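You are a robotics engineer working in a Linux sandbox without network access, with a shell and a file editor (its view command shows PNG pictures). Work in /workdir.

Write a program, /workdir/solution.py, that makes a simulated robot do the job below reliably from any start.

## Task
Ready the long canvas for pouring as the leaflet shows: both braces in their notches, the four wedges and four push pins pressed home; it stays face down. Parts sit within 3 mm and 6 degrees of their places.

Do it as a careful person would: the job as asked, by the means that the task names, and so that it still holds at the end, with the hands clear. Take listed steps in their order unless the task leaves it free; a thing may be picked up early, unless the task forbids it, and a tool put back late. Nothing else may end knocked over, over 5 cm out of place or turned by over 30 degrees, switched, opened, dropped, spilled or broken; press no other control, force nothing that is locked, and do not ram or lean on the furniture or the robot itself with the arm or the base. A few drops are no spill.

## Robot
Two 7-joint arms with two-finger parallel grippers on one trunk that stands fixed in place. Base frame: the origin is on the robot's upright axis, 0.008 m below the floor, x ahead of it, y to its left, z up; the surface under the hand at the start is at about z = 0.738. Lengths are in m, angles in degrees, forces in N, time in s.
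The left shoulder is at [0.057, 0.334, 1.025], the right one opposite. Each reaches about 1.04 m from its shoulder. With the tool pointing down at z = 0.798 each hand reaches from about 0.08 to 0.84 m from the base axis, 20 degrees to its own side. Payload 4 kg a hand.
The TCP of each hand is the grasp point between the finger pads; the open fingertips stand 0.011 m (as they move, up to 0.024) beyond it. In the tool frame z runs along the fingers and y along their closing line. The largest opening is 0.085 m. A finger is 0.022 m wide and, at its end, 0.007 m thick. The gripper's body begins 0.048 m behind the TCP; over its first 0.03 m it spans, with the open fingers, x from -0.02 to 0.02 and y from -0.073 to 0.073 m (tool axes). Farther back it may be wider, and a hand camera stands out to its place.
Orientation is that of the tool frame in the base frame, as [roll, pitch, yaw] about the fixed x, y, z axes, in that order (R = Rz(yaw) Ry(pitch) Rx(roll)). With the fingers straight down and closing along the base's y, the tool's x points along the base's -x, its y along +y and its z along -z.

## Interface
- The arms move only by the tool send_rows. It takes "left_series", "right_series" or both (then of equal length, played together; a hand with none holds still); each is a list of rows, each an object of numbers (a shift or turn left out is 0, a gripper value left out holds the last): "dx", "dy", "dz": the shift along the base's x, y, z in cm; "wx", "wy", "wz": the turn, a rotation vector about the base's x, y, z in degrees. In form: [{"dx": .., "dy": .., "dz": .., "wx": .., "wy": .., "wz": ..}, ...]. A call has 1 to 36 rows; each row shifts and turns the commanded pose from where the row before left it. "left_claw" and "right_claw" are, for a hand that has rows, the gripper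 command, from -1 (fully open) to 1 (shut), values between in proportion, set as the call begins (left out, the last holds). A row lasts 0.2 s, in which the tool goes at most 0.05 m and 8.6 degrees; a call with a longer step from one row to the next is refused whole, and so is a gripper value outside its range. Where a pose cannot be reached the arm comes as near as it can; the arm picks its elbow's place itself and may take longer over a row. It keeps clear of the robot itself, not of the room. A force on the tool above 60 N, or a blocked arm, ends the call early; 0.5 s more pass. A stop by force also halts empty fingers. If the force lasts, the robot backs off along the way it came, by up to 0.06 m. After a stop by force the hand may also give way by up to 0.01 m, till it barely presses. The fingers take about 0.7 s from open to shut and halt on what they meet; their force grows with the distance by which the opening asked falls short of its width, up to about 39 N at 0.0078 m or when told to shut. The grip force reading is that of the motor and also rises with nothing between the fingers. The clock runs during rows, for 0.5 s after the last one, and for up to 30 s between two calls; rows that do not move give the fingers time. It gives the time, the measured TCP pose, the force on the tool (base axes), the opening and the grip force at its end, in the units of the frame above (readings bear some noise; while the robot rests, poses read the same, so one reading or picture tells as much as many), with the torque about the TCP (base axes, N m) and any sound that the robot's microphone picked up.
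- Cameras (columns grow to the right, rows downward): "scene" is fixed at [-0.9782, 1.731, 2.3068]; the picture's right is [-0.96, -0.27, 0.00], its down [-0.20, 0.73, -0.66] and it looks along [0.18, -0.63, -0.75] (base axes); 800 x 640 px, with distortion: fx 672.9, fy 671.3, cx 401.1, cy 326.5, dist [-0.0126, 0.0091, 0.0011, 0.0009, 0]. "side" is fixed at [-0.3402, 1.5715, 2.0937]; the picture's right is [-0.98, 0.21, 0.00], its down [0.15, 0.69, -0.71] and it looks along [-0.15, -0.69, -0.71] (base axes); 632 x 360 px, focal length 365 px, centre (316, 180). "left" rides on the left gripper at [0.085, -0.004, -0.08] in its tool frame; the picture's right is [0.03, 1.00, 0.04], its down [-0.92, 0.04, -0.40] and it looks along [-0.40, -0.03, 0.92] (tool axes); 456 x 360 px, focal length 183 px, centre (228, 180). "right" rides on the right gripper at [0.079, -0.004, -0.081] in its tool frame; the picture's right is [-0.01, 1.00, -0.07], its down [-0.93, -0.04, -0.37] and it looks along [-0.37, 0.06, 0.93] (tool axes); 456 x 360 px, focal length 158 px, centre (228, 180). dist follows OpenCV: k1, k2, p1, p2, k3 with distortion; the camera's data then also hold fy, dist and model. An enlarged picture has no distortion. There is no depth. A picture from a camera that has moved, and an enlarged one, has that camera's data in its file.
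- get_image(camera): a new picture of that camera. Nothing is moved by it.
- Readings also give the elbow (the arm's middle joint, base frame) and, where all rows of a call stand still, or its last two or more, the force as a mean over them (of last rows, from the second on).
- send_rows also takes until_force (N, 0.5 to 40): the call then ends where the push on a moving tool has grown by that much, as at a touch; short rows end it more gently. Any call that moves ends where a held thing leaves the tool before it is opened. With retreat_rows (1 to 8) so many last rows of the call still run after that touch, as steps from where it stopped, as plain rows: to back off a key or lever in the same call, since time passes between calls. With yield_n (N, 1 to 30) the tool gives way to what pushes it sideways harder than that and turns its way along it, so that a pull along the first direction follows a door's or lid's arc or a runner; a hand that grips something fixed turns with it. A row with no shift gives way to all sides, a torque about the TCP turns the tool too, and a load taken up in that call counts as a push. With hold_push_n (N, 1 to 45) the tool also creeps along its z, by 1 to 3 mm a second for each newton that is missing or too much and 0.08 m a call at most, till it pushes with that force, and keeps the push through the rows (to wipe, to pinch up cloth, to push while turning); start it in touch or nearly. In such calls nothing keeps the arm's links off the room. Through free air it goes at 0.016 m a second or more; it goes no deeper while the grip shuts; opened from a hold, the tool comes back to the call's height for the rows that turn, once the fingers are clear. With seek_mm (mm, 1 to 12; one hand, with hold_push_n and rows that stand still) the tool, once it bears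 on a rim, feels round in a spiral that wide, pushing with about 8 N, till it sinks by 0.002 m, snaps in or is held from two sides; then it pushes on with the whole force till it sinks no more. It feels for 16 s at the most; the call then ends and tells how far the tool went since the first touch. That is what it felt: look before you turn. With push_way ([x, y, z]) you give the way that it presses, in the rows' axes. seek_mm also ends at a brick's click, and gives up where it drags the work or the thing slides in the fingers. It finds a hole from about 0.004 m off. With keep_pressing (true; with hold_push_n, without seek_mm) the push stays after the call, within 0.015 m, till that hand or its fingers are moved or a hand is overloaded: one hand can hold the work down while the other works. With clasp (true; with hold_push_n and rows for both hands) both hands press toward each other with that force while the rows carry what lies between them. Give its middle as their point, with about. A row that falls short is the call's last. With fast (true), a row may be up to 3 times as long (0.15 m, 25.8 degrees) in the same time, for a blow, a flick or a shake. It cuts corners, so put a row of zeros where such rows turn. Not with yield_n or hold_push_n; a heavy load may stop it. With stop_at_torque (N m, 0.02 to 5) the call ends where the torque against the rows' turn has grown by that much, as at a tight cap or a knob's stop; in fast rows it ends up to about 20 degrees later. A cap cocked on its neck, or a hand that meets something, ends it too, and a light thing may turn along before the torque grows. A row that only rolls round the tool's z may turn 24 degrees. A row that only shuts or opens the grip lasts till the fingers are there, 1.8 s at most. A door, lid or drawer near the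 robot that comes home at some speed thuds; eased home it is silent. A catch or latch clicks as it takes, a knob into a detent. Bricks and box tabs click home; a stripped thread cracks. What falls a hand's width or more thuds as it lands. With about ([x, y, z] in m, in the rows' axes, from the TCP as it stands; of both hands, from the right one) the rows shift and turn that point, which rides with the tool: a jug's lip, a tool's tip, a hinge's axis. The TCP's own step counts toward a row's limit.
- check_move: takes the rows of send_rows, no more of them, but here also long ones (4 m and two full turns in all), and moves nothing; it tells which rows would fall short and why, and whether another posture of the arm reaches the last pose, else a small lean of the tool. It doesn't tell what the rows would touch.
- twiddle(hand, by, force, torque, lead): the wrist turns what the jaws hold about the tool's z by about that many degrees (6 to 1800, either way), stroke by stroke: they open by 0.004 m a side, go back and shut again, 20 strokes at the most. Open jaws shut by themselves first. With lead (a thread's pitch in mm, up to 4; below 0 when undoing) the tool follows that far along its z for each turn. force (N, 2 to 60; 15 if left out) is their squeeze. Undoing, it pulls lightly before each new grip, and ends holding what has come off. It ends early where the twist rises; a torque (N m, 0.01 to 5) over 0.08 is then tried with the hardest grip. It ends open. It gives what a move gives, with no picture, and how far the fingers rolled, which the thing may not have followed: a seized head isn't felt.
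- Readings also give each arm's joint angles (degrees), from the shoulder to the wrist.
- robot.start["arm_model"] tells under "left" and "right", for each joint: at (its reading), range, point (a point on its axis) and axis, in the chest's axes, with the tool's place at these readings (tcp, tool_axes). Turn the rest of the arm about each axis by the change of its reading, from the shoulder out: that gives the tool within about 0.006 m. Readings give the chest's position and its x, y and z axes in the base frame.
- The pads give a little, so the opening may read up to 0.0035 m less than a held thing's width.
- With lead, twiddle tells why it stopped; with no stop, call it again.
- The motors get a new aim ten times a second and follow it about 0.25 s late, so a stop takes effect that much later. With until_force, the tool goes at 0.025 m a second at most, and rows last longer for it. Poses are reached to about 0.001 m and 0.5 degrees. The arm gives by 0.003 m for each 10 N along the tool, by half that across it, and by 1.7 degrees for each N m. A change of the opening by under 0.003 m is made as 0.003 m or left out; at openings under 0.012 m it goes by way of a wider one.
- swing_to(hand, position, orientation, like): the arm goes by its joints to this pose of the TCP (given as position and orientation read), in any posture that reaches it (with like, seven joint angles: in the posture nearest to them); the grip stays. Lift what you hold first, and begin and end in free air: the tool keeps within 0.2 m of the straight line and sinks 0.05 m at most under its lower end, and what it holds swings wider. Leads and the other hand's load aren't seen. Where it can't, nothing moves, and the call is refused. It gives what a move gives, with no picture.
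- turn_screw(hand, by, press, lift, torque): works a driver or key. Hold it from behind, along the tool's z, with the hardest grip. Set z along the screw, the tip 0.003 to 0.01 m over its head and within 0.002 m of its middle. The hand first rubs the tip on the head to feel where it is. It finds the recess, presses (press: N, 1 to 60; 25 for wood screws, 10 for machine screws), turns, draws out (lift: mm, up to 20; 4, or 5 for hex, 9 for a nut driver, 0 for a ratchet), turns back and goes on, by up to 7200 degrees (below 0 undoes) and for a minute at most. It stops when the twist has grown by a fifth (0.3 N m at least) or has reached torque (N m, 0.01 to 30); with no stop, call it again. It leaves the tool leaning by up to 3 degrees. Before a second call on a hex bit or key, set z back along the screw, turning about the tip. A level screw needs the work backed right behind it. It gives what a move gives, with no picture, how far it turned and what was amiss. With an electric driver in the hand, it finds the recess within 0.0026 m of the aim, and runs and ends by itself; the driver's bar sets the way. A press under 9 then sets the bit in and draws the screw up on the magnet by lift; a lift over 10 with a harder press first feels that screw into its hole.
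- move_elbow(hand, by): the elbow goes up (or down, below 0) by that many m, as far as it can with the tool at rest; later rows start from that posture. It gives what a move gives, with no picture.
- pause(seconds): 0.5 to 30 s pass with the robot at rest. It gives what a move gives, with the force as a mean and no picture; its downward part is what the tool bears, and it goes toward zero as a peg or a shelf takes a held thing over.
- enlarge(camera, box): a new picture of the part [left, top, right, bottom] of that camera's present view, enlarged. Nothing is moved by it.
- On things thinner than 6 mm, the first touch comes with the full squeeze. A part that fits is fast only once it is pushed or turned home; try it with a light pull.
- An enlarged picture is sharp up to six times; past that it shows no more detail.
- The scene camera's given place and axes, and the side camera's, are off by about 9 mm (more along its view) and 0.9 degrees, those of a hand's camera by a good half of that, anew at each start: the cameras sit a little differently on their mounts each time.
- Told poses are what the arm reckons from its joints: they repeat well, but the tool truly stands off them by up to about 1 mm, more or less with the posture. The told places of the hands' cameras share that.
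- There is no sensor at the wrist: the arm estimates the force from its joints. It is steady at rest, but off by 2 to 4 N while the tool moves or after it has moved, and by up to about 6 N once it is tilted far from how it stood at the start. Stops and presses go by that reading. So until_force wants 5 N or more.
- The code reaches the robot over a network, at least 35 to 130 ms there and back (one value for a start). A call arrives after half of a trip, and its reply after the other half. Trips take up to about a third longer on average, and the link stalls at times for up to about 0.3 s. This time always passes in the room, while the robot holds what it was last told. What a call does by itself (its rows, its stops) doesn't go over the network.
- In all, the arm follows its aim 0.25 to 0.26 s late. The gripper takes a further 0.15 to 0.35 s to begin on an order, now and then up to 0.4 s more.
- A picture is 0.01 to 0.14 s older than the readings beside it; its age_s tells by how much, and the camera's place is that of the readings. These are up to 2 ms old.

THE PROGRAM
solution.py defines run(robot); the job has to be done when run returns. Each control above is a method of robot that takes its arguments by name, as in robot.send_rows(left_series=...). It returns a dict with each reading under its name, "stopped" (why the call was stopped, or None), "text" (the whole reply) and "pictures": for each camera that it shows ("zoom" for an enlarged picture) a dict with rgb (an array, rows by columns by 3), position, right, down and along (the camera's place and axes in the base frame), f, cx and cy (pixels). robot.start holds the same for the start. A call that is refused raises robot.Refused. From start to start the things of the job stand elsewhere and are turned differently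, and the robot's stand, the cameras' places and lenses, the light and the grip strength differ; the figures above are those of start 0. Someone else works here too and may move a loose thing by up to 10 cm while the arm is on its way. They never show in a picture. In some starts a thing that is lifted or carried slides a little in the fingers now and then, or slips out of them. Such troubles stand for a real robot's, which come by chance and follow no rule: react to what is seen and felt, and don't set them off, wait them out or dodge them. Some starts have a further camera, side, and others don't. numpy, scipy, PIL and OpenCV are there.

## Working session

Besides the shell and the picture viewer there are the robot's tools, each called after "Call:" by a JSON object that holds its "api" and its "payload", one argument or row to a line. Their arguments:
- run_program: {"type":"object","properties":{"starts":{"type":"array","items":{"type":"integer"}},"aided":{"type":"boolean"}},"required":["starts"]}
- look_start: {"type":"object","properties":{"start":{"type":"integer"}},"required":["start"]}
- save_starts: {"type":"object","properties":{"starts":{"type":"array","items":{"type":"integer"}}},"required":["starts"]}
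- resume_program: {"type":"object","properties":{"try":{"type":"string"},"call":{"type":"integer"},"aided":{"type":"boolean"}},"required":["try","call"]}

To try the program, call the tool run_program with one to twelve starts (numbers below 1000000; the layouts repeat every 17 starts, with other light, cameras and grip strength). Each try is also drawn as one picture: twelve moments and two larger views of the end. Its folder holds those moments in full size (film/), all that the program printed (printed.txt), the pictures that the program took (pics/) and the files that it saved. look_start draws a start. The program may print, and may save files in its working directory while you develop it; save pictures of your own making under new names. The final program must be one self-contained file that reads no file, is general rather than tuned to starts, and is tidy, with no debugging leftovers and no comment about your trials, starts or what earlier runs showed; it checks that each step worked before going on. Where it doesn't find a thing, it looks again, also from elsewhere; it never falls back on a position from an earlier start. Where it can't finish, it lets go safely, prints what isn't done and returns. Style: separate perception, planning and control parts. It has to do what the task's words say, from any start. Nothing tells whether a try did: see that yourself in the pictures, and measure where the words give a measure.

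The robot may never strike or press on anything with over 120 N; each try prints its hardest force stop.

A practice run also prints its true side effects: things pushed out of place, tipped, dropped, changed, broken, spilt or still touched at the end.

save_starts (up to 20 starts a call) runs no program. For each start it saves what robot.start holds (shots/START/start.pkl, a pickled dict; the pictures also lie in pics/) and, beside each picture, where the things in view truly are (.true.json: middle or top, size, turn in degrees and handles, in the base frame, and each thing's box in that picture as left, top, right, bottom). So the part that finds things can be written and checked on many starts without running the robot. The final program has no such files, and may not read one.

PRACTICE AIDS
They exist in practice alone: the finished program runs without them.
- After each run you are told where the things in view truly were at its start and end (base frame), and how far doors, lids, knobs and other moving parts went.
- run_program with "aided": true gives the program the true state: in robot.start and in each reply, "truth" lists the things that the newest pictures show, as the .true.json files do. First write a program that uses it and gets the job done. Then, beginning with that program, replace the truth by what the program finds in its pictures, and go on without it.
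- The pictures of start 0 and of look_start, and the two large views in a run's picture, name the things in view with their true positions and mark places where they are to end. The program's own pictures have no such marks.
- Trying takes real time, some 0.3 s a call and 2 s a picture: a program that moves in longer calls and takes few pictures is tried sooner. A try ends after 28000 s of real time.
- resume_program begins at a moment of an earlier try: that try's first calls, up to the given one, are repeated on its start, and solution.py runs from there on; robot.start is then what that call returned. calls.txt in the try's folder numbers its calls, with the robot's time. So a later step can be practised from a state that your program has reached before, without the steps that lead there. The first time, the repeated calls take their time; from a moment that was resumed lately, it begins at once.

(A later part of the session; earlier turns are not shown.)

```bash
cd /workdir && cat src/c_view.py src/d_parts.py
```

```text
# ==================================================================================================
# Perception
# ==================================================================================================


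def camera_pose(picture):
    axes = np.c_[picture["right"], picture["down"], picture["along"]]
    return make_pose(picture["position"], Rotation.from_matrix(axes).as_matrix())


class View:
    """A hand camera's picture with its geometry and the pixels that the hand leaves free."""

    def __init__(self, picture, mount, correction, opening):
        self.rgb = picture["rgb"]
        self.focal = picture["f"]
        self.centre = np.array([picture["cx"], picture["cy"]]) - 0.5
        self.told = camera_pose(picture)
        self.pose = self.told @ correction
        self.tool = self.told @ inverse(mount)
        self.opening = opening
        self.free = np.ones(self.rgb.shape[:2], np.uint8)
        for hull in hand_hulls(opening):
            outline = cv2.convexHull(self.project(apply(self.tool, hull)).round().astype(np.int32))
            cv2.fillConvexPoly(self.free, outline, 0)
        margin = 2 * int(1 + 0.006 * self.focal) + 1
        self.free = cv2.erode(self.free, np.ones((margin, margin), np.uint8), borderValue=0)

    def project(self, points):
        local = apply(inverse(self.pose), points)
        return self.centre + self.focal * local[..., :2] / np.maximum(local[..., 2:], 0.005)

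    def ray(self, pixels):
        flat = (np.asarray(pixels) - self.centre) / self.focal
        return unit(np.concatenate([flat, np.ones_like(flat[..., :1])], -1) @ self.pose[:3, :3].T)

    def at_height(self, pixels, z):
        ray = self.ray(pixels)
        return self.pose[:3, 3] + ray * (z - self.pose[2, 3]) / np.minimum(ray[..., 2:], -1e-3)

    def sees(self, points):
        column, row = np.moveaxis(self.project(points).round().astype(int), -1, 0)
        rows, columns = self.free.shape
        return self.free[row.clip(0, rows - 1), column.clip(0, columns - 1)] > 0

    def pixel_size(self, point):
        return apply(inverse(self.pose), point)[2] / self.focal

    def log_colour(self, blur=0.7):
        return np.log(cv2.GaussianBlur(self.rgb.astype(np.float32), (0, 0), blur) + 12)

    def sample(self, image, points):
        """The image's values at a two-dimensional array of points in space."""
        pixels = self.project(points).astype(np.float32)
        return cv2.remap(image, pixels, None, cv2.INTER_LINEAR, borderMode=cv2.BORDER_REPLICATE)


def plane_grid(pose, half, step):
    """A square of points in the pose's xy plane, indexed by x, then y."""
    line = np.arange(-round(half / step), round(half / step) + 1) * step
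    return pose[:3, 3] + line[:, None, None] * pose[:3, 0] + line[None, :, None] * pose[:3, 1]


def patch_mean(image, offset, size, step):
    """For each cell of a grid image, the mean over a patch that lies at an offset from it."""
    cells = tuple(2 * round(extent / step / 2) + 1 for extent in size[::-1])
    shift = np.float32([[1, 0, -offset[1] / step], [0, 1, -offset[0] / step]])
    return cv2.warpAffine(cv2.blur(image, cells), shift, image.shape[1::-1])


# ---- the canvas ----------------------------------------------------------------------------------


def spot_canvas(view):
    """A rough canvas: four bars that are warmer in colour than what lies on both sides of them."""
    step = 0.005
    colour = view.log_colour()
    warmth = (colour[..., 0] + colour[..., 1]) / 2 - colour[..., 2]
    below = np.r_[view.pose[:2, 3], WORK_HEIGHT]
    best_score, best = 0.4, None
    for yaw in np.arange(-45, 46, 3):
        grid = plane_grid(make_pose(below, turn(Z, yaw)), 0.6, step)
        image = view.sample(warmth, grid)
        seen = view.sees(grid).astype(np.float32)
        for scale in np.arange(0.86, 1.15, 0.04):
            score = 0
            for axis, side, part in itertools.product((0, 1), (-1, 1), (-1, 1)):
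                across, along = np.eye(2)[axis], np.eye(2)[1 - axis]
                run = (CANVAS_HALF[1 - axis] - BAR_WIDTH - 0.01) * scale
                middle = (CANVAS_HALF[axis] - (BAR_WIDTH + CLOTH_HEM) / 2) * scale
                size = 0.01 * across + run * along
                inner, bar, outer = (side * (middle + out) * across + part * run / 2 * along
                                     for out in (-0.045, 0, 0.021))
                contrast = patch_mean(image, bar, size, step) - np.maximum(
                    patch_mean(image, inner, size, step), patch_mean(image, outer, size, step))
                score = score + np.tanh(contrast / 0.25) * patch_mean(seen, bar, size, step) / 8
            cell = np.unravel_index(score.argmax(), score.shape)
            if score[cell] > best_score:
                best_score, best = score[cell], Canvas(make_pose(grid[cell], turn(Z, yaw)), scale)
    return best


def find_ring(view, near, within):
    """The pixel at the middle of the ring printed round a pin hole, or None."""
    step = 0.0003
    grid = plane_grid(make_pose(near), within + 1.5 * RING_RADIUS, step)
    image = cv2.GaussianBlur(view.sample(view.log_colour(), grid)[..., :2].mean(-1), (0, 0), 1)
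    lines = cv2.morphologyEx(image, cv2.MORPH_BLACKHAT, np.ones((11, 11), np.uint8)) * view.sees(grid)
    matches = []
    for radius in range(round(0.85 * RING_RADIUS / step), round(1.15 * RING_RADIUS / step)):
        kernel = cv2.circle(np.zeros((81, 81), np.float32), (40, 40), radius, 1, 2)
        _, match, _, cell = cv2.minMaxLoc(cv2.filter2D(lines.clip(0, 0.2), -1, kernel / kernel.sum()))
        matches.append((match, radius, cell))
    match, radius, centre = max(matches)
    if match < 0.11:
        return None
    spokes = circle(72)
    terms = np.c_[np.ones(72), spokes, spokes[:, 0] * spokes[:, 1], spokes[:, 0] ** 2 - 0.5]
    for _ in range(3):
        radii = radius + np.arange(-6, 6.1, 0.5)
        cells = np.float32(centre + spokes[:, None] * radii[:, None])
        darkness = cv2.remap(lines, cells, None, cv2.INTER_LINEAR)
        weight = np.maximum(darkness - 0.5 * darkness.max(1, keepdims=True), 1e-9)
        found = weight @ radii / weight.sum(1)
        fit = np.linalg.lstsq(terms, found, rcond=None)[0]
        radius, centre = fit[0], centre + fit[1:3]
    if np.std(terms @ fit - found) > 0.6 or darkness.max(1).min() < 0.04:
        return None
    return view.project(grid[0, 0] + step * np.r_[centre[::-1], 0])


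def fit_canvas(sightings, guess, correction, doubt):
    """Fits the canvas and the camera's mount to ring sightings, each (view, ring number, pixel).

    doubt tells how far the following may be off, and what it leaves out stays as it is: the canvas's
    x, y (mm), yaw, height (mm) and size (percent), then the mount's shift (mm) and turn.
    Returns the canvas, the mount's correction and how far each sighting misses its ring.
    """
    def unpack(values):
        change = np.r_[values, np.zeros(11 - len(values))]
        pose = nudged(guess.pose, [change[0], change[1], change[3], 0, 0, change[2]])
        return Canvas(pose, guess.scale + change[4] / 100), nudged(correction, change[5:])

    def misses(values):
        canvas, mount = unpack(values)
        rings, rows = canvas.rings(), []
        for view, number, pixel in sightings:
            local = apply(inverse(view.told @ mount), rings[number])
            rows.append(local[:2] - local[2] * (pixel - view.centre) / view.focal)
        return np.reshape(rows, (-1, 2))

    values = least_squares(lambda v: np.r_[misses(v).ravel() / 0.0003, v / doubt],
                           np.zeros(len(doubt)), loss="soft_l1", f_scale=2).x
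    return *unpack(values), length(misses(values))


# ---- spotting parts in an overview ---------------------------------------------------------------


def spot_braces(view, canvas):
    """Rough braces: warm-coloured strips of the right size with an edge on all four sides."""
    step, scale = 0.002, canvas.scale
    half_length, half_width = BRACE.shape[0].max(0)[:2] * scale
    colour = view.log_colour(0.9) @ np.float32(BRACE.contrast.T)
    middle = view.at_height(np.array(view.free.shape[::-1]) / 2, canvas.point([0, 0, -0.018])[2])
    found = []
    for yaw in np.arange(0, 180, 3):
        grid = plane_grid(make_pose(middle, turn(Z, yaw)), 0.3, step)
        image, seen = view.sample(colour, grid), view.sees(grid)
        sides, ends = (np.tanh(length(patch_mean(np.gradient(image, axis=axis), (0, 0), size, step))
                               / (0.6 * BRACE.edge)) * seen
                       for axis, size in ((1, (0.04, 0)), (0, (0, 0.016))))
        near_side, near_end = cv2.dilate(sides, np.ones((1, 3))), cv2.dilate(ends, np.ones((5, 1)))
        pieces = [patch_mean(near_side, (along * half_length, side * half_width), (0.02, 0), step)
                  for along in (-0.65, 0, 0.65) for side in (-1, 1)]
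        pieces += 2 * [patch_mean(near_end, (side * half_length, 0), (0, 0), step) for side in (-1, 1)]
        body = (1.7 * half_length, half_width)
        crossings = cv2.dilate(ends, np.ones((round(body[0] / step) | 1, 1)))
        warmth = patch_mean(image[..., 1] + image[..., 2], (0, 0), body, step)
        score = np.exp(np.log(np.add(pieces, 0.01)).mean(0)) * (1 - 0.5 * crossings) * (warmth > 0.3)
        for cell in zip(*np.nonzero((score > 0.45) & (score == cv2.dilate(score, np.ones((15, 15)))))):
            found.append(Part(BRACE, make_pose(grid[cell], turn(Z, yaw)), scale, float(score[cell])))
    return distinct(found)


def spot_blobs(view, canvas, kind):
    """Rough push pins (red blobs) or wedges (small dark blobs without colour)."""
    colour = view.log_colour()
    height = canvas.point([0, 0, -0.008])[2]
    pixel = view.pixel_size(view.at_height(np.array(view.free.shape[::-1]) / 2, height))
    disc = cv2.getStructuringElement(cv2.MORPH_ELLIPSE, (round(0.04 / pixel) | 1,) * 2)
    mix = (colour @ np.float32(kind.contrast.T))[..., 0]
    depth = cv2.morphologyEx(mix, cv2.MORPH_BLACKHAT, disc)
    if kind is PIN:
        mask, areas = (depth > 0.35) & (mix < -0.6), (2.5e-4, 1.4e-3)
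    else:
        warmth = colour[..., 0] - colour[..., 2]
        grey = np.percentile(warmth[colour.mean(-1) > np.percentile(colour.mean(-1), 25)], 8)
        mask, areas = (depth > 0.28) & (warmth < grey + 0.38), (7e-5, 1.1e-3)
    mask = cv2.morphologyEx(np.uint8(mask), cv2.MORPH_OPEN, np.ones((3, 3)))
    count, labels, stats, centres = cv2.connectedComponentsWithStats(mask)
    found = []
    for label in range(1, count):
        blob = labels == label
        if (areas[0] < stats[label, 4] * pixel ** 2 < areas[1] and view.free[blob].all()
                and 0.014 < stats[label, 2:4].max() * pixel < 0.055):
            score = float(np.tanh(depth[blob].mean()))
            found.append(Part(kind, make_pose(view.at_height(centres[label], height) + 0.012 * Z),
                              canvas.scale, score))
    return found


def overlaps(part, others):
    return any(box.distance(part.middle) < 0.011
               for other in others if other.kind is part.kind for box in other.boxes())


def distinct(parts):
    """The parts, best first, without second sightings of the same one."""
    kept = []
    for part in sorted(parts, key=lambda part: -part.score):
        if not overlaps(part, kept):
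            kept.append(part)
    return kept


def candidates(views, scene, kind):
    """Rough sightings of parts that aren't known yet, the likeliest first."""
    canvas, found = scene.canvas, []
    for view in views:
        for part in spot_braces(view, canvas) if kind is BRACE else spot_blobs(view, canvas, kind):
            x, y, _ = canvas.local(part.middle)
            if x > -0.2 and not overlaps(part, scene.parts()):
                on_leaflet = canvas.leaflet_zone().hides(view.pose[:3, 3], part.middle[None])[0]
                on_canvas = abs(x) < CANVAS_HALF[0] and abs(y) < CANVAS_HALF[1]
                part.score -= 0.5 * on_leaflet + 0.15 * on_canvas
                part.sight = view.pose[:3, 3] - part.middle
                found.append(part)
    return distinct(found)


# ---- fitting a part's outline to close views -----------------------------------------------------


def block_edges(part, eye):
    """Pieces of a block's edges that face the eye: middles, half vectors, whether on its outline."""
    rings = part.shape
    following = np.roll(rings, -1, axis=1)
    normals = np.cross(following[:-1] - rings[:-1], rings[1:] - rings[:-1])
    facing = (normals * (eye - rings[:-1])).sum(-1) > 0
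    edges = []
    for k in range(4):
        edges.append((rings[0, k], following[0, k], facing[0, k], eye[2] > 0))
        edges.append((rings[-1, k], following[-1, k], facing[-1, k], eye[2] < rings[-1, 0, 2]))
        edges += [(rings[n, k], rings[n + 1, k], facing[n, k], facing[n, k - 1]) for n in range(len(facing))]
    pieces = []
    for start, end, first, second in edges:
        if first or second:
            count = 2 if length(end - start) < 0.018 else 3 if length(end - start) < 0.05 else 8
            pieces += [(start + (end - start) * (n + 0.7) / (count + 0.4),
                        (end - start) / (2 * count + 0.8), first != second) for n in range(count)]
    return [np.array(column) for column in zip(*pieces)]


def rim_edges(part, view):
    """Short tangents all round the outline of a push pin's head."""
    points, ways = part.shape[:7].reshape(-1, 3), circle(24)
    farthest = (view.project(apply(part.pose, points)) @ ways.T).argmax(0)
    tangents = np.c_[-ways[:, 1], ways[:, 0]] @ (inverse(part.pose) @ view.pose)[:3, :2].T
    return points[farthest], 0.0012 * tangents, np.ones(len(ways), bool)


class EdgeImage:
    """Measures, in one view, how clear an edge lies where a part's pose would put one."""

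    def __init__(self, view, part, covers):
        self.view, self.covers = view, covers
        self.pixel = view.pixel_size(part.middle)
        self.image = view.log_colour(0.6) @ np.float32(part.kind.contrast.T / part.kind.edge)
        self.slopes = {}

    def outline(self, part):
        """The visible edge pieces: middles (part frame), pixels along them, normals, outline flags."""
        view, eye = self.view, self.view.pose[:3, 3]
        middles, halves, outer = (rim_edges(part, view) if part.kind is PIN
                                  else block_edges(part, apply(inverse(part.pose), eye)))
        points = apply(part.pose, middles[:, None] + halves[:, None] * np.linspace(-1, 1, 5)[:, None])
        pixels = view.project(points)
        along = pixels[:, -1] - pixels[:, 0]
        seen = view.sees(points).all(1) & (length(along) * self.pixel > 0.4 * length(halves))
        for box in self.covers:
            seen &= ~box.hides(eye, points[:, 2])
        normals = unit(along[:, ::-1] * (1, -1))
        normals *= np.sign(((pixels[:, 2] - view.project(part.middle)) * normals).sum(1))[:, None]
        return middles[seen], pixels[seen], normals[seen], outer[seen]

    def steps(self, pixels, normals, outer, shifts, blur):
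        """The step across each piece at each shift in pixels; 1 is a clear one."""
        if blur not in self.slopes:
            smooth = np.atleast_3d(cv2.GaussianBlur(self.image, (0, 0), blur)) * 2.5 * np.hypot(blur, 1.2)
            self.slopes[blur] = [np.float32(np.gradient(smooth, axis=axis)) for axis in (1, 0)]
        places = np.float32(pixels[:, :, None] + shifts[:, None])
        step = 0
        for slope, share in zip(self.slopes[blur], normals.T):
            values = cv2.remap(slope, places.reshape(-1, *places.shape[2:]), None, cv2.INTER_LINEAR)
            step = step + values.reshape(*places.shape[:3], -1).mean(1) * share[:, None, None]
        if step.shape[-1] > 1:
            return length(step)
        return np.where(outer[:, None], np.maximum(step[..., 0], 0), np.abs(step[..., 0]))

    def support(self, part, shifts, blur):
        """For each shift of the part in space, its edges' summed clearness, and what that could be."""
        middles, pixels, normals, outer = self.outline(part)
        if len(outer) == 0:
            return np.zeros(len(shifts)), 0.0
        middles = apply(part.pose, middles)[:, None]
        moved = self.view.project(middles + shifts) - self.view.project(middles)
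        weights = np.where(outer, 1.0, 0.3)
        return weights @ np.tanh(self.steps(pixels, normals, outer, moved, blur)), weights.sum()

    def nearest_edges(self, part, reach):
        """The likeliest edge within reach of each piece: middles, normals, offsets, weights."""
        middles, pixels, normals, outer = self.outline(part)
        if len(outer) == 0:
            return middles, normals, np.zeros(0), np.zeros(0)
        reach = max(reach / self.pixel, 2.0)
        offsets = np.arange(-reach, reach + 0.1, 0.25)
        steps = self.steps(pixels, normals, outer, normals[:, None] * offsets[:, None], 0.8)
        peaks = (steps >= np.roll(steps, 1, 1)) & (steps >= np.roll(steps, -1, 1))
        peaks[:, [0, -1]] = False
        merit = peaks * steps / (1 + steps) * np.exp(-0.7 * (offsets / reach) ** 2)
        weights = np.tanh(3 * merit.max(1)) * np.where(outer, 1.0, 0.5)
        return middles, normals, (pixels[:, 2] * normals).sum(1) + offsets[merit.argmax(1)], weights


def best_shift(images, part, shifts, blur):
    """The part after the one of the shifts that suits the pictures best, with its score."""
    sums, totals = zip(*(image.support(part, shifts, max(0.8, round(blur / image.pixel, 1)))
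                         for image in images))
    scores = sum(sums) / (sum(totals) + 3 * len(images))
    return part.at(shifted(part.pose, shifts[scores.argmax()]), float(scores.max()))


def refine(images, part, doubt, reaches=(0.003, 0.002, 0.001, 0.001)):
    """Draws the part's outline onto the edges; doubt tells how far its pose may be off (mm, degrees)."""
    change = np.zeros(6)
    for reach in reaches:
        edges = [image.nearest_edges(part.at(nudged(part.pose, change)), reach) for image in images]

        def misses(values):
            pose, rows = nudged(part.pose, values), [values / doubt]
            for image, (middles, normals, offsets, weights) in zip(images, edges):
                across = (image.view.project(apply(pose, middles)) * normals).sum(1) - offsets
                rows.append(weights * across * image.pixel / (reach / 5))
            return np.concatenate(rows)

        change = least_squares(misses, change, loss="soft_l1", max_nfev=15).x
    return best_shift(images, part.at(nudged(part.pose, change)), np.zeros((1, 3)), 0)


def shift_grid(within):
    shifts = np.zeros((1, 3))
    for way in within:
        steps = round(length(way * (1, 1, 0.5)) / 0.0015)
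        shifts = (shifts[:, None] + np.linspace(-way, way, 2 * steps + 1)).reshape(-1, 3)
    return shifts


def fit_part(views, guesses, covers, within, doubt, plausible=bool):
    """The part as the views show it, starting from the best few guesses; None if none is plausible.

    within holds the vectors along which a guess may be off, the least certain first.
    """
    central = guesses[len(guesses) // 2]
    covers = [box for box in covers if clearance(central.points, [box], 0.05) < 0.05]
    images = [EdgeImage(view, central, covers) for view in views]
    rough = sorted((best_shift(images, guess, shift_grid(within), 0.0007) for guess in guesses),
                   key=lambda part: -part.score)
    fine = []
    for part in itertools.islice(filter(plausible, rough), 6):
        part = best_shift(images, refine(images, part, doubt), shift_grid(within[:1]), 0.0005)
        fine.append(refine(images, part, doubt, reaches=(0.0015, 0.001)))
    return max(filter(plausible, fine), key=lambda part: part.score, default=None)


def resting_rotations(rough, canvas):
    """The ways in which a roughly spotted part may stand or lie."""
    if rough.kind is BRACE:
        slopes = [0 * Z] + [side * 11 * canvas.pose[:3, axis] for axis in (0, 1) for side in (-1, 1)]
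        return [turn(slope) @ rough.pose[:3, :3] @ turn(Z, yaw) for slope in slopes for yaw in (-3, 0, 3)]
    if rough.kind is WEDGE:
        standing, lying = [turn(Z, yaw) for yaw in range(0, 180, 15)], 92
    else:
        standing, lying = [np.eye(3), turn(X, 180)], 96
    return [canvas.pose[:3, :3] @ rotation
            for rotation in standing + [turn(Z, yaw) @ turn(X, lying) for yaw in range(0, 360, 15)]]


def at_rest(part, solids):
    """Whether the part neither floats nor sinks into anything; an upright one may stand in a hole."""
    points = part.points
    upright = part.kind is not BRACE and part.pose[2, 2] > 0.9
    body = points[points[:, 2] > part.middle[2]] if upright else points
    return clearance(points, solids) < 0.005 and clearance(body, solids) > -0.004


def measure_loose(views, rough, canvas, solids):
    """The exact pose of a roughly spotted part, or None if the views don't bear it out."""
    offset, height = rough.at(np.eye(4)).middle, canvas.local(rough.middle)[2]
    guesses = [rough.at(make_pose(rough.middle + np.divide(rough.sight, rough.sight[2]) * (level - height)
                                  - rotation @ offset, rotation))
               for level in (-0.038, -0.023, -0.008, 0.007) for rotation in resting_rotations(rough, canvas)]
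    within = rough.pose[:3, :3] * ((0.018, 0.009, 0.006) if rough.kind is BRACE else (0.009, 0.009, 0.006))
    part = fit_part(views, guesses, solids, within.T, rough.kind.doubt, lambda part: at_rest(part, solids))
    return part if part and part.score > (0.7 if part.kind is BRACE else 0.52) else None


def measure_seated(views, part, solids):
    """A part in or close to its seat, or None if the views show none there."""
    seen = fit_part(views, [part], solids, (part.pose[:3, :3] * (0.0075, 0.003, 0.006)).T, part.kind.doubt)
    return seen if seen.score > 0.45 else None


def measure_again(view, part, solids):
    """The part where one more view shows it, or None if it is no longer about there."""
    seen = fit_part([view], [part], solids, 0.003 * part.pose[:3, :2].T, (1, 1, 0.3, 0.3, 0.3, 1))
    return seen if seen.score > 0.45 else None


def measure_held(view, part):
    """A held part as the hand's own camera shows it; it can slide and turn between the pads."""
    across = np.abs(view.tool[:3, 1] @ part.pose[:3, :3])
    doubt = np.r_[np.ones(3), 0.5 + across]
    slide = 0.02 * part.pose[:3, 0] if part.kind is BRACE else 0.006 * view.tool[:3, 2]
    return fit_part([view], [part], [], [slide], doubt)
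```

```bash
cd /workdir && cat src/e_plan.py src/g_arm.py
```

```text
# ==================================================================================================
# Planning
# ==================================================================================================

UPPER_ARM, FOREARM = 0.4208, 0.3143


def lean_and_yaw(rotation):
    """Splits the tool's orientation into a yaw about the vertical and a lean (rotation vector)."""
    lean = unit(np.cross(-Z, rotation[:, 2])) * angle_between(-Z, rotation[:, 2])
    return lean, heading(turn(-lean) @ rotation[:, 0])


def tool_rotation(lean, yaw):
    return turn(lean) @ turn(Z, yaw) @ FINGERS_DOWN


def wrist_from(shoulder, tool):
    return tool[:3, 3] - WRIST_TO_TCP * tool[:3, 2] - shoulder


def natural_yaw(shoulder, tool):
    """The tool's yaw, counted so that the last joint is less than half a turn from its middle."""
    neutral = heading(wrist_from(shoulder, tool))
    return neutral + wrapped(lean_and_yaw(tool[:3, :3])[1] - neutral)


def strain(shoulder, tool):
    """How awkward a tool pose is with the elbow up: 0 is easy, infinity is out of reach."""
    wrist = wrist_from(shoulder, tool)
    distance, radius = length(wrist), length(wrist[:2])
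    if not 0.29 < distance < 0.722 or radius < 0.2:
        return np.inf
    dip = np.arccos((distance ** 2 + FOREARM ** 2 - UPPER_ARM ** 2) / (2 * distance * FOREARM))
    forearm_slope = np.degrees(np.arctan2(wrist[2], radius) - dip)
    bend = forearm_slope - heading([tool[:2, 2] @ wrist[:2] / radius, tool[2, 2]])
    roll = abs(natural_yaw(shoulder, tool) - heading(wrist))
    if not 14 < bend < 108 or roll > 150:
        return np.inf
    return (max(0, distance - 0.68) / 0.04 + max(0, roll - 100) / 50
            + max(0, 25 - bend) / 10 + max(0, bend - 98) / 10)


def viewpoints(arm, target, distance, obstacles, swings=(0 * Z,), rolls=(0, 60, -60), pitch=6):
    """Tool poses, one a swing, that put the camera as nearly over the target as the arm allows."""
    outward = turn(Z, heading(target - arm.shoulder))
    for lean, roll in sorted(itertools.product(range(-30, 55, 5), rolls),
                             key=lambda choice: abs(choice[0]) + abs(choice[1]) / 10):
        upright = turn(Z, roll) @ turn(Y, -pitch) @ FINGERS_DOWN
        hand = make_pose(distance * Z - upright @ arm.mount[:3, 3], upright)
        tools = [make_pose(target, turn(swing) @ outward @ turn(Y, -lean)) @ hand for swing in swings]
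        if all(strain(arm.shoulder, tool) < 0.8 and clearance(apply(tool, hand_points(0)), obstacles) > 0.015
               for tool in tools):
            return tools
    return []


def path(start, goal, start_yaw, goal_yaw, pace):
    """Evenly spaced tool poses up to the goal; the yaws say which way round the hand turns."""
    start_lean, goal_lean = lean_and_yaw(start[:3, :3])[0], lean_and_yaw(goal[:3, :3])[0]
    shift = goal[:3, 3] - start[:3, 3]
    swing = abs(goal_yaw - start_yaw) + length(goal_lean - start_lean)
    count = int(max(length(shift) / pace, swing / 7.5)) + 1
    return [make_pose(start[:3, 3] + share * shift,
                      tool_rotation(start_lean + share * (goal_lean - start_lean),
                                    start_yaw + share * (goal_yaw - start_yaw)))
            for share in np.arange(1, count + 1) / count]


def route(shoulder, start, goal, points, canvas):
    """Waypoints up to the goal on which the points (tool frame) keep clear of the leaflet."""
    def drawn_back(pose):
        return shifted(pose, -canvas.pose[:3, 0] * max(0, canvas.local(pose[:3, 3])[0] + 0.03))

    def room(stops):
        poses = [pose for a, b in zip([start] + stops, stops)
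                 for pose in path(a, b, natural_yaw(shoulder, a), natural_yaw(shoulder, b), 0.04)]
        return min(clearance(apply(pose, points), [canvas.leaflet_zone()], 0.015) for pose in poses)

    detours = ([], [drawn_back(start)], [drawn_back(goal)], [drawn_back(start), drawn_back(goal)])
    return max((stops + [goal] for stops in detours if all(strain(shoulder, stop) < 3 for stop in stops)),
               key=room)


# ---- grips and transfers -------------------------------------------------------------------------


@dataclass(frozen=True, eq=False)
class Grip:
    """A way to hold a part."""
    pose: np.ndarray  # of the tool, in the part's frame
    width: float      # of the part between the pads
    opening: float    # with which the fingers come and go
    cost: float


@functools.cache
def grips(kind, scale):
    """The grips on a kind of part, the best first."""
    def grip(yaw, lean, offset, depth, width, room, cost):
        rotation = turn(Z, yaw) @ turn(Y, -lean) @ FINGERS_DOWN
        tips = turn(Z, yaw) @ (offset, 0, -depth * scale)
        pose = make_pose(tips - fingertip(width) * rotation[:, 2], rotation)
        return Grip(pose, width * scale, width * scale + 2 * room, cost + (lean / 15) ** 2 / 2)

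    found = []
    for lean in range(-30, 31, 10):
        corner = 0.011 * np.sin(np.radians(abs(lean)))
        if kind is BRACE:
            found += [grip(0, lean, offset, depth - corner, 0.0235, room, abs(offset) / 0.03 + shallow + tight)
                      for offset in np.arange(-3, 4) * 0.015
                      for depth, shallow in ((0.0125, 0), (0.008, 1.5))
                      for room, tight in ((0.009, 0), (0.0035, 0.8))]
        elif kind is WEDGE:
            found += [grip(0, lean, 0, 0.0105 - corner / 2, 0.0061, 0.007, 0),
                      grip(90, lean, 0, 0.0105 - corner, 0.0217, 0.006, 2)]
        else:
            found += [grip(0, lean, 0, 0.0105, 0.0221, 0.007, 0)]
    return sorted(found, key=lambda grip: grip.cost)


def twins(part):
    """The poses that leave the part looking the same."""
    return [part.pose @ make_pose(rotation=turn(Z, yaw))
            for yaw in range(0, 360, 30 if part.kind is PIN else 180)]


def best_hold(shoulder, part, grip, obstacles):
    """The cost and the tool pose of the easiest way to have that grip on the part."""
    holds = []
    for tool in (pose @ grip.pose for pose in twins(part)):
        roll = abs(natural_yaw(shoulder, tool) - heading(wrist_from(shoulder, tool)))
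        holds.append((max(strain(shoulder, tool), strain(shoulder, shifted(tool, 0.07 * Z))) + roll / 300, tool))
    best = np.inf, None
    for cost, tool in sorted(holds, key=lambda hold: hold[0]):
        if cost < best[0]:
            room = clearance(apply(tool, hand_points(grip.opening)), obstacles, 0.003)
            cost += (0.003 - room) / 0.001
            if room > 0.0005 and cost < best[0]:
                best = cost, tool
    return best


@dataclass
class Transfer:
    """One arm takes a part, with the tool at a pose, and brings it to its goal."""
    cost: float
    arm: object
    part: Part
    grip: Grip
    take: np.ndarray
    goal: Part


def plan_transfer(arms, part, goal, obstacles):
    """The easiest transfer, or None. Of the arms, the first is preferred."""
    best = None
    for grip, (rank, arm) in itertools.product(grips(part.kind, part.scale), enumerate(arms)):
        limit, cost = best.cost if best else 9, grip.cost + 1.5 * rank
        if cost < limit:
            taking, take = best_hold(arm.shoulder, part, grip, obstacles)
            if cost + taking < limit:
                putting, put = best_hold(arm.shoulder, goal, grip, obstacles)
                if cost + taking + putting < limit:
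                    best = Transfer(cost + taking + putting, arm, part, grip, take,
                                    goal.at(put @ inverse(grip.pose)))
    return best


def plan_next(arms, scene, kind):
    """Shares the loose parts out among the open seats; returns the easiest seat and its transfer."""
    parts, seats = scene.loose_of(kind), scene.open_seats(kind)
    transfers = {(part, seat): plan_transfer(arms, part, scene.canvas.seated(kind, seat), scene.obstacles(part))
                 for part in parts for seat in seats}
    costs = {pair: transfer.cost if transfer else 20 for pair, transfer in transfers.items()}
    pairs = min((list(zip(parts, order)) for order in itertools.permutations(seats)),
                key=lambda pairs: sum(map(costs.get, pairs)))
    part, seat = min(pairs, key=costs.get)
    return part, seat, transfers[part, seat]


def fingertips_on(arm, part, obstacles):
    """The tool pose that sets the shut fingertips on the middle of the part's top, or None."""
    top = np.r_[part.middle[:2], part.middle[2] + min(np.ptp(part.points[:, 2]) / 2, 0.0115)]
    upright = part if part.pose[2, 2] > 0.9 else part.at(make_pose(top))
    for lean in (0, 10, -10, 20, -20):
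        tips = make_pose(rotation=turn(Y, lean) @ FINGERS_DOWN) @ make_pose(-fingertip(0) * Z)
        cost, tool = best_hold(arm.shoulder, upright, Grip(tips, 0, 0, 0), obstacles)
        if cost < 4:
            return tool
    return None


def plan_drag(arms, scene, part, goal):
    """A short slide that brings a hemmed-in part to where it can be gripped, or None."""
    obstacles = scene.obstacles(part)
    body = part.points + 0.005 * Z
    foot = np.r_[part.middle[:2], part.points[:, 2].min() - 0.005] + np.c_[0.01 * circle(4), np.zeros(4)]
    room = min(clearance(body, obstacles) - 0.0005, 0.001)
    slides = []
    for distance, way in itertools.product((0.02, 0.04), circle(12)):
        slide = distance * scene.canvas.pose[:3, :2] @ way
        if (all(clearance(body + share * slide, obstacles) > room for share in (0.25, 0.5, 0.75, 1))
                and all(clearance(point[None] + slide, obstacles) < 0 for point in foot)):
            transfer = plan_transfer(arms, part.at(shifted(part.pose, slide)), goal, obstacles)
            if transfer:
                slides.append((transfer.cost + 10 * distance, slide))
    return min(slides, key=lambda slide: slide[0])[1] if slides else None


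def entry_offsets(canvas, kind, seat):
    """Where to try a part's way in, one try after the other; a wedge keeps to the notch's bevelled wall."""
    outward, left = np.sign(seat[0] or 1) * canvas.pose[:3, 0], canvas.pose[:3, 1]
    tries = {BRACE: [(0, 0), (0, 1.5), (0, -1.5)],
             WEDGE: [(0.6, 0), (2, 0), (-0.8, 0)],
             PIN: [(0, 0), (2, 0), (-2, 0)]}[kind]
    return [(a * outward + b * left) / 1000 for a, b in tries]


def parked(shoulder):
    return make_pose(shoulder + (0.24, np.sign(shoulder[1]) * 0.19, 0.07), FINGERS_DOWN)


def search_rounds(canvas, last_seen):
    """Spots to look at for parts, round by round, each round with the slant of its views."""
    def grid(xs, ys):
        return [canvas.point((x, y, -CANVAS_DEPTH)) for y in ys for x in xs]

    if last_seen is not None:
        x, y, _ = canvas.local(last_seen)
        yield grid([x], [y]), 0 * Z
    yield grid((-0.1, 0.08), (0.44, 0.22, 0, -0.22, -0.44)), 0 * Z
    yield grid((-0.15, 0.02, 0.2), (-0.58, -0.34, -0.11, 0.11, 0.34, 0.58)), 15 * canvas.pose[:3, 0]


# ==================================================================================================
# Control
# ==================================================================================================

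TOUCH_FORCE = 6.0
PRESS_FORCE = 49.0
SHUT = 0.004  # the opening at which the fingers hide least of the picture


class Setback(Exception):
    """A step didn't work out; the job looks again and tries anew."""


class Arm:
    """One arm with its gripper and camera."""

    def __init__(self, robot, side):
        self.robot, self.side = robot, side
        self.reading = robot.start
        self.shoulder = np.add(robot.start["chest position"], robot.start["arm_model"][side]["point"][1])
        self.aim = self.pose
        self.whole_picture = robot.get_image(camera=side)["pictures"][side]
        self.mount = inverse(self.pose) @ camera_pose(self.whole_picture)
        self.correction = np.eye(4)
        self.calibrated = False
        self.heard_snap = False

    @property
    def pose(self):
        rotation = Rotation.from_euler("xyz", self.reading[f"{self.side}_orientation"], degrees=True)
        return make_pose(self.reading[f"{self.side}_position"], rotation.as_matrix())

    @property
    def force(self):
        return np.array(self.reading[f"{self.side}_contact_force"])

    @property
    def opening(self):
        return self.reading[f"{self.side}_gripper_width"]

    def path_to(self, goal, pace):
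        """The way from the commanded pose to the goal that keeps the last joint off its stops."""
        forearm = wrist_from(self.reading[f"{self.side}_elbow"], self.pose)
        roll = self.reading[f"{self.side}_joint angles"][6] * (1 if self.side == "right" else -1)
        now = heading(forearm) + roll
        return path(self.aim, goal, now + wrapped(lean_and_yaw(self.aim[:3, :3])[1] - now),
                    natural_yaw(self.shoulder, goal), pace)

    def follow(self, poses, opening=None, **options):
        """Runs through the poses; tells whether the call was stopped on the way."""
        if opening is not None:
            options[f"{self.side}_claw"] = float(np.clip(1 - 2 * opening / FULL_OPENING, -1, 1))
        for first in range(0, len(poses), 36):
            rows = []
            for pose in poses[first:first + 36]:
                step = np.r_[100 * (pose[:3, 3] - self.aim[:3, 3]),
                             rotation_vector(pose[:3, :3] @ self.aim[:3, :3].T)]
                rows.append(dict(zip(("dx", "dy", "dz", "wx", "wy", "wz"), step.tolist())))
                self.aim = pose
            self.reading = self.robot.send_rows(**{f"{self.side}_series": rows}, **options)
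            self.heard_snap |= "snap" in self.reading["text"]
            if self.reading["stopped"] or "out of reach" in self.reading["text"]:
                self.aim = self.pose
                return True
        return False

    def move(self, goal, pace=0.04, opening=None):
        """A move through free air that ends at rest."""
        for _ in range(2):
            if not self.follow(self.path_to(goal, pace) + [goal] * 2, opening):
                self.aim = blend(self.aim, self.pose, 0.35)  # keeps the sum of the rows from straying
                return
            if self.reading["stopped"]:
                break
        raise Setback(f"the {self.side} arm stopped short: {self.reading['stopped'] or 'out of reach'}")

    def settle(self, goal):
        """A slow move that makes up for what the arm falls short of the goal."""
        for _ in range(5):
            self.move(goal, pace=0.008)
            if length((goal - self.pose)[:2, 3]) < 0.0006:
                break

    def lower(self, to_height):
        """Goes straight down till it touches something; tells whether it did."""
        goal = shifted(self.aim, (to_height - self.pose[2, 3]) * Z)
        return self.follow(self.path_to(goal, 0.002), until_force=TOUCH_FORCE)

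    def set_fingers(self, opening):
        self.follow([self.aim] * 6, opening)

    def push_down(self, most, resting):
        """Pushes ever harder till a snap or that force, then eases off; resting is the free reading.

        The arm springs outward and tips under a load, so the aim is led against that.
        """
        start = self.pose
        outward = (start[:3, 3] - self.shoulder) * (1, 1, 0)
        step = 0.0045 * (length(outward) * Z + 0.25 * outward)
        for _ in range(30):
            force, drift = self.force - resting, self.pose[:3, 3] - start[:3, 3]
            if self.heard_snap or force[2] > most or length(drift) > 0.014:
                break
            tipped = rotation_vector(self.pose[:3, :3] @ start[:3, :3].T)
            aim = make_pose(self.aim[:3, 3] - step + (0.00012 * force - 0.6 * drift) * (1, 1, 0),
                            turn(-0.6 * tipped) @ self.aim[:3, :3])
            if self.follow([aim]):
                break
        self.follow(self.path_to(self.pose, 0.006))

    def look(self, target=None, span=None):
        """A view from where the hand is: whole, or enlarged to show the span round the target."""
        if target is None:
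            picture = self.robot.get_image(camera=self.side)["pictures"][self.side]
        else:
            whole = self.outlook()
            full = np.array(whole.free.shape[::-1])
            size = full * np.clip(span / whole.pixel_size(target) / full[1], 1 / 6, 1)
            corner = np.clip(whole.project(target) - size / 2, 0, full - size)
            box = np.r_[corner, corner + size].round().astype(int).tolist()
            picture = self.robot.enlarge(camera=self.side, box=box)["pictures"]["zoom"]
        return View(picture, self.mount, self.correction, self.opening)

    def outlook(self):
        """The geometry of the camera's present view, without a new picture."""
        camera = self.pose @ self.mount
        placed = dict(zip(("right", "down", "along", "position"), camera[:3].T))
        return View({**self.whole_picture, **placed}, self.mount, self.correction, self.opening)
```

```bash
cd /workdir && cat src/h_job.py spy.py ed.py lg.sh
```

```text
class Job:
    """Works through the leaflet, one arm at a time."""

    def __init__(self, robot):
        self.arms = [Arm(robot, "right"), Arm(robot, "left")]
        self.scene = None
        self.seen_by = {}      # loose part -> the arm that measured it
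        self.last_seen = None  # about where a part went missing
        self.held = None       # the part in the hand, in the tool frame
        self.taken_from = None

    # ---- getting about ---------------------------------------------------------------------------

    def load_points(self):
        return hand_points(SHUT) if self.held is None else np.r_[hand_points(SHUT), self.held.points]

    def raised(self, tool):
        """The tool pose, lifted till hand and load pass over everything on the board."""
        lowest = apply(tool, self.load_points())[:, 2].min()
        return shifted(tool, max(0, self.scene.canvas.pose[2, 3] + 0.04 - lowest) * Z)

    def rise(self):
        goal = self.raised(self.arm.aim)
        if goal[2, 3] > self.arm.aim[2, 3] + 0.005:
            self.arm.move(goal, pace=0.008)

    def travel(self, goal, opening=SHUT):
        self.rise()
        for stop in route(self.arm.shoulder, self.arm.aim, goal, self.load_points(), self.scene.canvas):
            self.arm.move(stop, *((0.025, None) if self.held else (0.04, opening)))

    def use(self, arm):
        if arm is not self.arm:
            self.travel(parked(self.arm.shoulder))
            self.arm = arm
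            if arm.calibrated:
                self.check_canvas()
            else:
                self.calibrate((3, 3, 0.5, 1, 0.2))

    # ---- looking ---------------------------------------------------------------------------------

    def views_of(self, target, distance, span, swings=(0 * Z,)):
        views = []
        for tool in viewpoints(self.arm, target, distance, self.scene.obstacles(), swings):
            self.travel(tool)
            views.append(self.arm.look(target, span))
        return views

    def sight_rings(self, within):
        sightings = []
        for number, ring in enumerate(self.scene.canvas.rings()):
            if PIN.seats[number] in self.scene.open_seats(PIN) and self.arm.outlook().sees(ring):
                view = self.arm.look(ring, 2 * within + 0.04)
                pixel = find_ring(view, ring, within)
                if pixel is not None:
                    sightings.append((view, number, pixel))
        return sightings

    def find_canvas(self):
        self.arms[1].move(parked(self.arms[1].shoulder), opening=SHUT)
        for ahead, left in ((0.36, 0.11), (0.46, 0), (0.36, -0.15), (0.4, 0.3)):
            self.arm.move(make_pose(self.arm.shoulder + (ahead, left, 0.055), FINGERS_DOWN), opening=SHUT)
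            canvas = spot_canvas(self.arm.look())
            if canvas is not None:
                self.scene = Scene(canvas, [], [])
                try:
                    return self.calibrate((50, 50, 5, 20, 6))
                except Setback as setback:
                    print(f"{setback}; looking again")
        raise Setback("the canvas wasn't found")

    def calibrate(self, doubt):
        """Measures the canvas from several sides, and with it how the camera sits on the hand."""
        arm, scene = self.arm, self.scene
        guess, sightings = scene.canvas, []
        for roll, pitch, distance in ((None, 0, 0), (80, 22, 0.28), (-80, 22, 0.28), (0, 6, 0.22)):
            if roll is not None:
                for tool in viewpoints(arm, scene.canvas.pose[:3, 3], distance, scene.obstacles(),
                                       rolls=[roll], pitch=pitch):
                    self.travel(tool)
            sightings += self.sight_rings(0.03)
            scene.canvas, arm.correction, misses = fit_canvas(sightings, guess, np.eye(4),
                                                              doubt + (4, 4, 6, 0.6, 0.6, 0.6))
        if np.sum(misses < 0.001) < 8:
            scene.canvas = guess
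            raise Setback("the canvas's corner holes weren't made out")
        arm.calibrated = True

    def check_canvas(self):
        """Measures the canvas anew, since it has play between its cleats."""
        scene = self.scene
        for roll, within in ((0, 0.008), (40, 0.02), (-40, 0.03)):
            for tool in viewpoints(self.arm, scene.canvas.pose[:3, 3], 0.26, scene.obstacles(), rolls=[roll]):
                self.travel(tool)
            sightings = self.sight_rings(within)
            if len(sightings) >= min(2, len(scene.open_seats(PIN))):
                scene.canvas = fit_canvas(sightings, scene.canvas, self.arm.correction, (3, 3, 0.7))[0]
                return
        raise Setback("the canvas's corner holes weren't made out")

    def close_views(self, part):
        """Close pictures of a part from two sides."""
        if part.kind is BRACE:
            distance, span, swing = 0.25, 0.23, 12 * part.pose[:3, 0]
        else:
            distance, span, swing = 0.19, 0.09, 17 * unit((part.middle - self.arm.shoulder) * (1, 1, 0))
        return self.views_of(part.middle, distance, span, (swing, -swing))

    def add_loose(self, rough):
        views = self.close_views(rough)
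        part = views and measure_loose(views, rough, self.scene.canvas, self.scene.solids())
        if part and not overlaps(part, self.scene.parts()):
            self.scene.loose.append(part)
            self.seen_by[part] = self.arm

    def forget(self, part):
        self.scene.loose.remove(part)
        self.last_seen = part.middle

    def gather(self, needed):
        """Searches ever more widely till no part of the needed kind is missing."""
        scene = self.scene
        for spots, swing in search_rounds(scene.canvas, self.last_seen):
            if not scene.missing(needed):
                return
            self.use(self.arms[0])
            views = [view for spot in spots for view in self.views_of(spot, 0.36, 0.39, [swing])]
            for kind in filter(scene.missing, KINDS):
                for rough in candidates(views, scene, kind)[:scene.missing(kind) + 4]:
                    if scene.missing(kind) and not overlaps(rough, scene.parts()):
                        self.add_loose(rough)
        if scene.missing(needed):
            raise Setback(f"a {needed.name} wasn't found")

    def check_held(self):
        """Looks how the part sits in the fingers."""
        part = self.held.at(self.arm.pose @ self.held.pose)
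        target = apply(self.arm.pose, (0.05, 0, 0.02)) if part.kind is BRACE else part.middle
        part = measure_held(self.arm.look(target, 0.15 if part.kind is BRACE else 0.06), part)
        if part.score > 0.45:
            self.held = part.at(inverse(self.arm.pose) @ part.pose)

    # ---- handling --------------------------------------------------------------------------------

    def approach(self, part, tool, opening):
        """Comes to rest over a loose part and makes sure that it is still there."""
        self.travel(self.raised(tool), opening)
        view = self.arm.look(part.middle, 0.2 if part.kind is BRACE else 0.07)
        self.forget(part)
        seen = measure_again(view, part, self.scene.solids())
        if seen is None:
            raise Setback(f"the {part.kind.name} is no longer where it was")
        tool = seen.pose @ inverse(part.pose) @ tool
        self.arm.settle(shifted(tool, 0.022 * Z))
        return seen, tool

    def take(self, transfer):
        arm, grip = self.arm, transfer.grip
        part, tool = self.approach(transfer.part, transfer.take, grip.opening)
        if arm.lower(tool[2, 3]) and arm.pose[2, 3] > tool[2, 3] + 0.004:
            raise Setback(f"the fingers met something on their way to the {part.kind.name}")
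        arm.set_fingers(0)
        if abs(arm.opening - grip.width) > 0.003:
            arm.set_fingers(max(grip.opening, arm.opening + 0.008))
            raise Setback(f"the fingers didn't close on the {part.kind.name}")
        slip = (inverse(arm.pose) @ tool)[:3, 3] * (1, 0, 1)
        self.held, self.taken_from = part.at(shifted(inverse(grip.pose), slip)), part
        self.rise()

    def set_down(self, goal, aside=0 * Z):
        """Lowers the held part toward the goal; tells how far above it the part came to rest."""
        tool = goal.pose @ inverse(self.held.pose)
        over_cloth = -0.05 * tool[:3, 0] * (1, 1, 0) * (goal.kind is BRACE)  # a plain ground for its end
        self.travel(self.raised(shifted(tool, over_cloth)))
        self.check_held()
        tool = shifted(goal.pose @ inverse(self.held.pose), aside)
        self.arm.settle(shifted(tool, 0.022 * Z))
        self.resting = self.arm.force
        self.arm.heard_snap = False
        self.arm.lower(tool[2, 3] - 0.01)
        return self.arm.pose[2, 3] - tool[2, 3]

    def let_go(self, opening):
        self.arm.set_fingers(opening)
        self.last_seen, self.held = apply(self.arm.pose, self.held.middle), None
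        self.rise()

    def seat(self, transfer, seat):
        """Brings the held part into its seat and pushes it home."""
        arm, goal, kind = self.arm, transfer.goal, transfer.goal.kind
        for aside in entry_offsets(self.scene.canvas, kind, seat):
            if self.set_down(goal, aside) < 0.011:
                arm.push_down(10 if kind is BRACE else PRESS_FORCE, self.resting)
                if arm.heard_snap or (arm.pose @ self.held.pose - goal.pose)[2, 3] < 0.004:
                    break
        else:
            raise Setback(f"the {kind.name} didn't go in")
        self.let_go(transfer.grip.opening)
        self.check_canvas()
        goal = self.scene.canvas.seated(kind, seat)
        part = measure_seated(self.close_views(goal), goal, self.scene.solids())
        if not arm.heard_snap:
            if part is None:
                raise Setback(f"the {kind.name} isn't in its place")
            if length((part.middle - goal.middle)[:2]) > 0.0018:
                self.scene.loose.append(part)
                self.seen_by[part] = arm
                raise Setback(f"the {kind.name} sits off its place")
        self.scene.filled.append((kind, seat))

    def drag(self, part, slide):
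        """Slides a part over the table under the shut fingertips."""
        arm = self.arm
        tool = fingertips_on(arm, part, self.scene.obstacles(part))
        if tool is None:
            raise Setback(f"the {part.kind.name} is out of reach")
        part, tool = self.approach(part, tool, SHUT)
        if arm.lower(tool[2, 3] - 0.01):
            arm.move(shifted(arm.aim, -0.002 * Z))
            arm.move(shifted(arm.aim, slide), pace=0.0025)
        self.last_seen = part.middle + slide

    def advance(self, kind):
        """One step toward having all parts of that kind in their seats."""
        self.gather(kind)
        part, seat, transfer = plan_next(self.arms, self.scene, kind)
        if transfer is None:
            slide = plan_drag(self.arms, self.scene, part, self.scene.canvas.seated(kind, seat))
            if slide is None:
                self.forget(part)
                raise Setback(f"the {kind.name} can't be gripped where it lies")
            self.use(self.arms[0])
            self.drag(part, slide)
        elif self.arm is not transfer.arm:
            self.use(transfer.arm)
        elif self.seen_by[part] is not transfer.arm:
            self.forget(part)
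            self.add_loose(part)
        else:
            self.take(transfer)
            self.seat(transfer, seat)

    def recover(self):
        """Empties the hand after a setback."""
        if self.held and self.arm.opening < 0.002:
            self.last_seen, self.held = apply(self.arm.pose, self.held.middle), None
        elif self.held:
            self.set_down(self.taken_from)
            self.let_go(self.arm.opening + 0.008)

    def work(self):
        self.find_canvas()
        setbacks = 0
        for kind in KINDS:
            for _ in range(30):
                try:
                    self.recover()
                    if not self.scene.open_seats(kind):
                        break
                    self.advance(kind)
                except Setback as setback:
                    print(f"{setback}; trying again")
                    setbacks += 1
                    if setbacks > 2:
                        return
        self.travel(parked(self.arm.shoulder))


def run(robot):
    Job(robot).work()


# ---------------------------------------------------------------- development logging
import pickle, time, traceback
_run = run
_print = print
def run(robot):
    G = globals(); log = []; st = dict(n=0, truth=[]); out = open('log.txt', 'w')
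    np.set_printoptions(precision=4, suppress=True, linewidth=200, legacy='1.25')
    def say(*a): _print('[%d]' % st['n'], *a, file=out, flush=True)
    def both(*a): say('!!', *a); _print(st['n'], *[str(x)[:90] for x in a])
    G['print'] = both
    class Spy:
        start = robot.start; Refused = robot.Refused
        def __getattr__(s, name):
            def f(**k):
                r = getattr(robot, name)(**k); st['n'] += 1
                if name in ('enlarge', 'get_image'):
                    st['truth'] = [t for t in r.get('truth', []) if t['name'] in ('canvas brace', 'canvas wedge', 'giant push pin', 'long blank canvas')]
                    log.append(dict(fn='truth', n=st['n'], truth=st['truth']))
                else:
                    sd = 'left' if 'left_series' in k or k.get('hand') == 'left' else 'right'
                    heard = [l for l in r['text'].split('\n') if 'heard' in l or 'out of reach' in l]
                    say('  .', r['time_s'], sd[0], r[sd + '_position'], r[sd + '_orientation'], 'F', r[sd + '_contact_force'], 'w', r[sd + '_gripper_width'], 'q', np.round(r[sd + '_joint angles']).astype(int), (r['stopped'] or '')[:140], *heard)
                return r
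            return f
    def pk(o):
        if isinstance(o, View): return ('view', dict(n=o.n, focal=o.focal, centre=o.centre, told=o.told, pose=o.pose, tool=o.tool, opening=o.opening))
        if isinstance(o, Part): return ('part', o.kind.name, o.pose, o.scale, o.score, o.sight)
        if isinstance(o, Kind): return ('kind', o.name)
        if isinstance(o, Canvas): return ('canvas', o.pose, o.scale)
        if isinstance(o, Box): return ('box', o.pose, o.half)
        if isinstance(o, Scene): return ('scene', pk(o.canvas), pk(o.loose), [(k.name, s) for k, s in o.filled])
        if isinstance(o, (list, tuple)): return [pk(x) for x in o]
        return o
    def show(o):
        if isinstance(o, Part):
            T = [t for t in st['truth'] if o.kind.name in t['name']]; s = ''
            c = apply(o.pose, (0, 0, o.shape[-1, 0, 2] / 2))
            if T:
                t = min(T, key=lambda t: length(c - t['centre'])); s = ' err %s tyaw %s ttilt %s' % (((c - t['centre']) * 1000).round(1), t['yaw'], t['tilt'])
            return '<%s %s yaw %.1f tilt %.1f s %.2f%s>' % (o.kind.name, c, heading(o.pose[:, 0]), angle_between(Z, o.pose[:3, 2]), o.score, s)
        if isinstance(o, Canvas): return '<canvas %s %.2f %.4f %s>' % (o.pose[:3, 3], heading(o.pose[:, 0]), o.scale, [(t['centre'][:2], t['foot_top_z'][1]) for t in st['truth'] if 'blank' in t['name']])
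        if isinstance(o, Transfer): return '<%s cost %.1f grip %s lean %d w %.4f/%.4f>' % (o.arm.side, o.cost, o.grip.pose[:3, 3], round(angle_between(-Z, o.grip.pose[:3, 2])), o.grip.width, o.grip.opening)
        if isinstance(o, (list, tuple)): return '(' + ' '.join(show(x) for x in o[:8]) + ')'
        if isinstance(o, np.ndarray): return str(o[:3, 3]) if o.shape == (4, 4) else str(o)
        if isinstance(o, float): return '%.4f' % o
        return getattr(o, 'side', getattr(o, 'name', str(o)[:30]))
    def wrap(name, keep):
        f = G[name]
        def g(*a, **k):
            r = f(*a, **k); say(name, show(r))
            if keep: log.append(dict(fn=name, n=st['n'], args=pk(a), out=pk(r), truth=st['truth']))
            return r
        G[name] = g
    for name in list(G):
        if name.startswith('measure_') or name in ('candidates', 'fit_canvas'): wrap(name, True)
        if name in ('plan_next', 'plan_drag', 'plan_relay'): wrap(name, False)
    look = Arm.look
    def look2(s, *a, **k): v = look(s, *a, **k); v.n = st['n']; return v
    Arm.look = look2
    def trace(cls, name):
        f = getattr(cls, name)
        def g(s, *a, **k):
            say('>', name); r = f(s, *a, **k)
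            if r is not None: say('<', name, show(r))
            return r
        setattr(cls, name, g)
    for name in ('take', 'set_down', 'let_go', 'seat', 'drag', 'press', 'calibrate'):
        if hasattr(Job, name): trace(Job, name)
    trace(Arm, 'push_down')
    t0 = time.process_time()
    try: (G.get('devrun') or _run)(Spy())
    except Exception: both(traceback.format_exc()[-80:]); say(traceback.format_exc())
    pickle.dump(log, open('log.pkl', 'wb')); say('cpu', time.process_time() - t0)
def sub(path,a,b,n=1):
    path='/workdir/src/'+path; s=open(path).read(); assert s.count(a)>=1,(path,a); open(path,'w').write(s.replace(a,b,n))
def between(path,a,b,new):
    path='/workdir/src/'+path; s=open(path).read(); i=s.index(a); j=s.index(b,i+1) if b else len(s); open(path,'w').write(s[:i]+new+s[j:])
#!/bin/bash
# lg.sh run from to [width]
awk -v a=$2 -v b=$3 '{n=substr($1,2)+0; if(n>=a&&n<=b) print}' runs/$1/log.txt | grep -v candidates | sed 's/stopped in row/STOP/; s/(\(right\|left\) hand)//; s/the force on the tool changed by as much as was.*/touch/; s/q \[[^]]*\]//; s/, / /g; s/  */ /g' | cut -c1-${4:-170}
```

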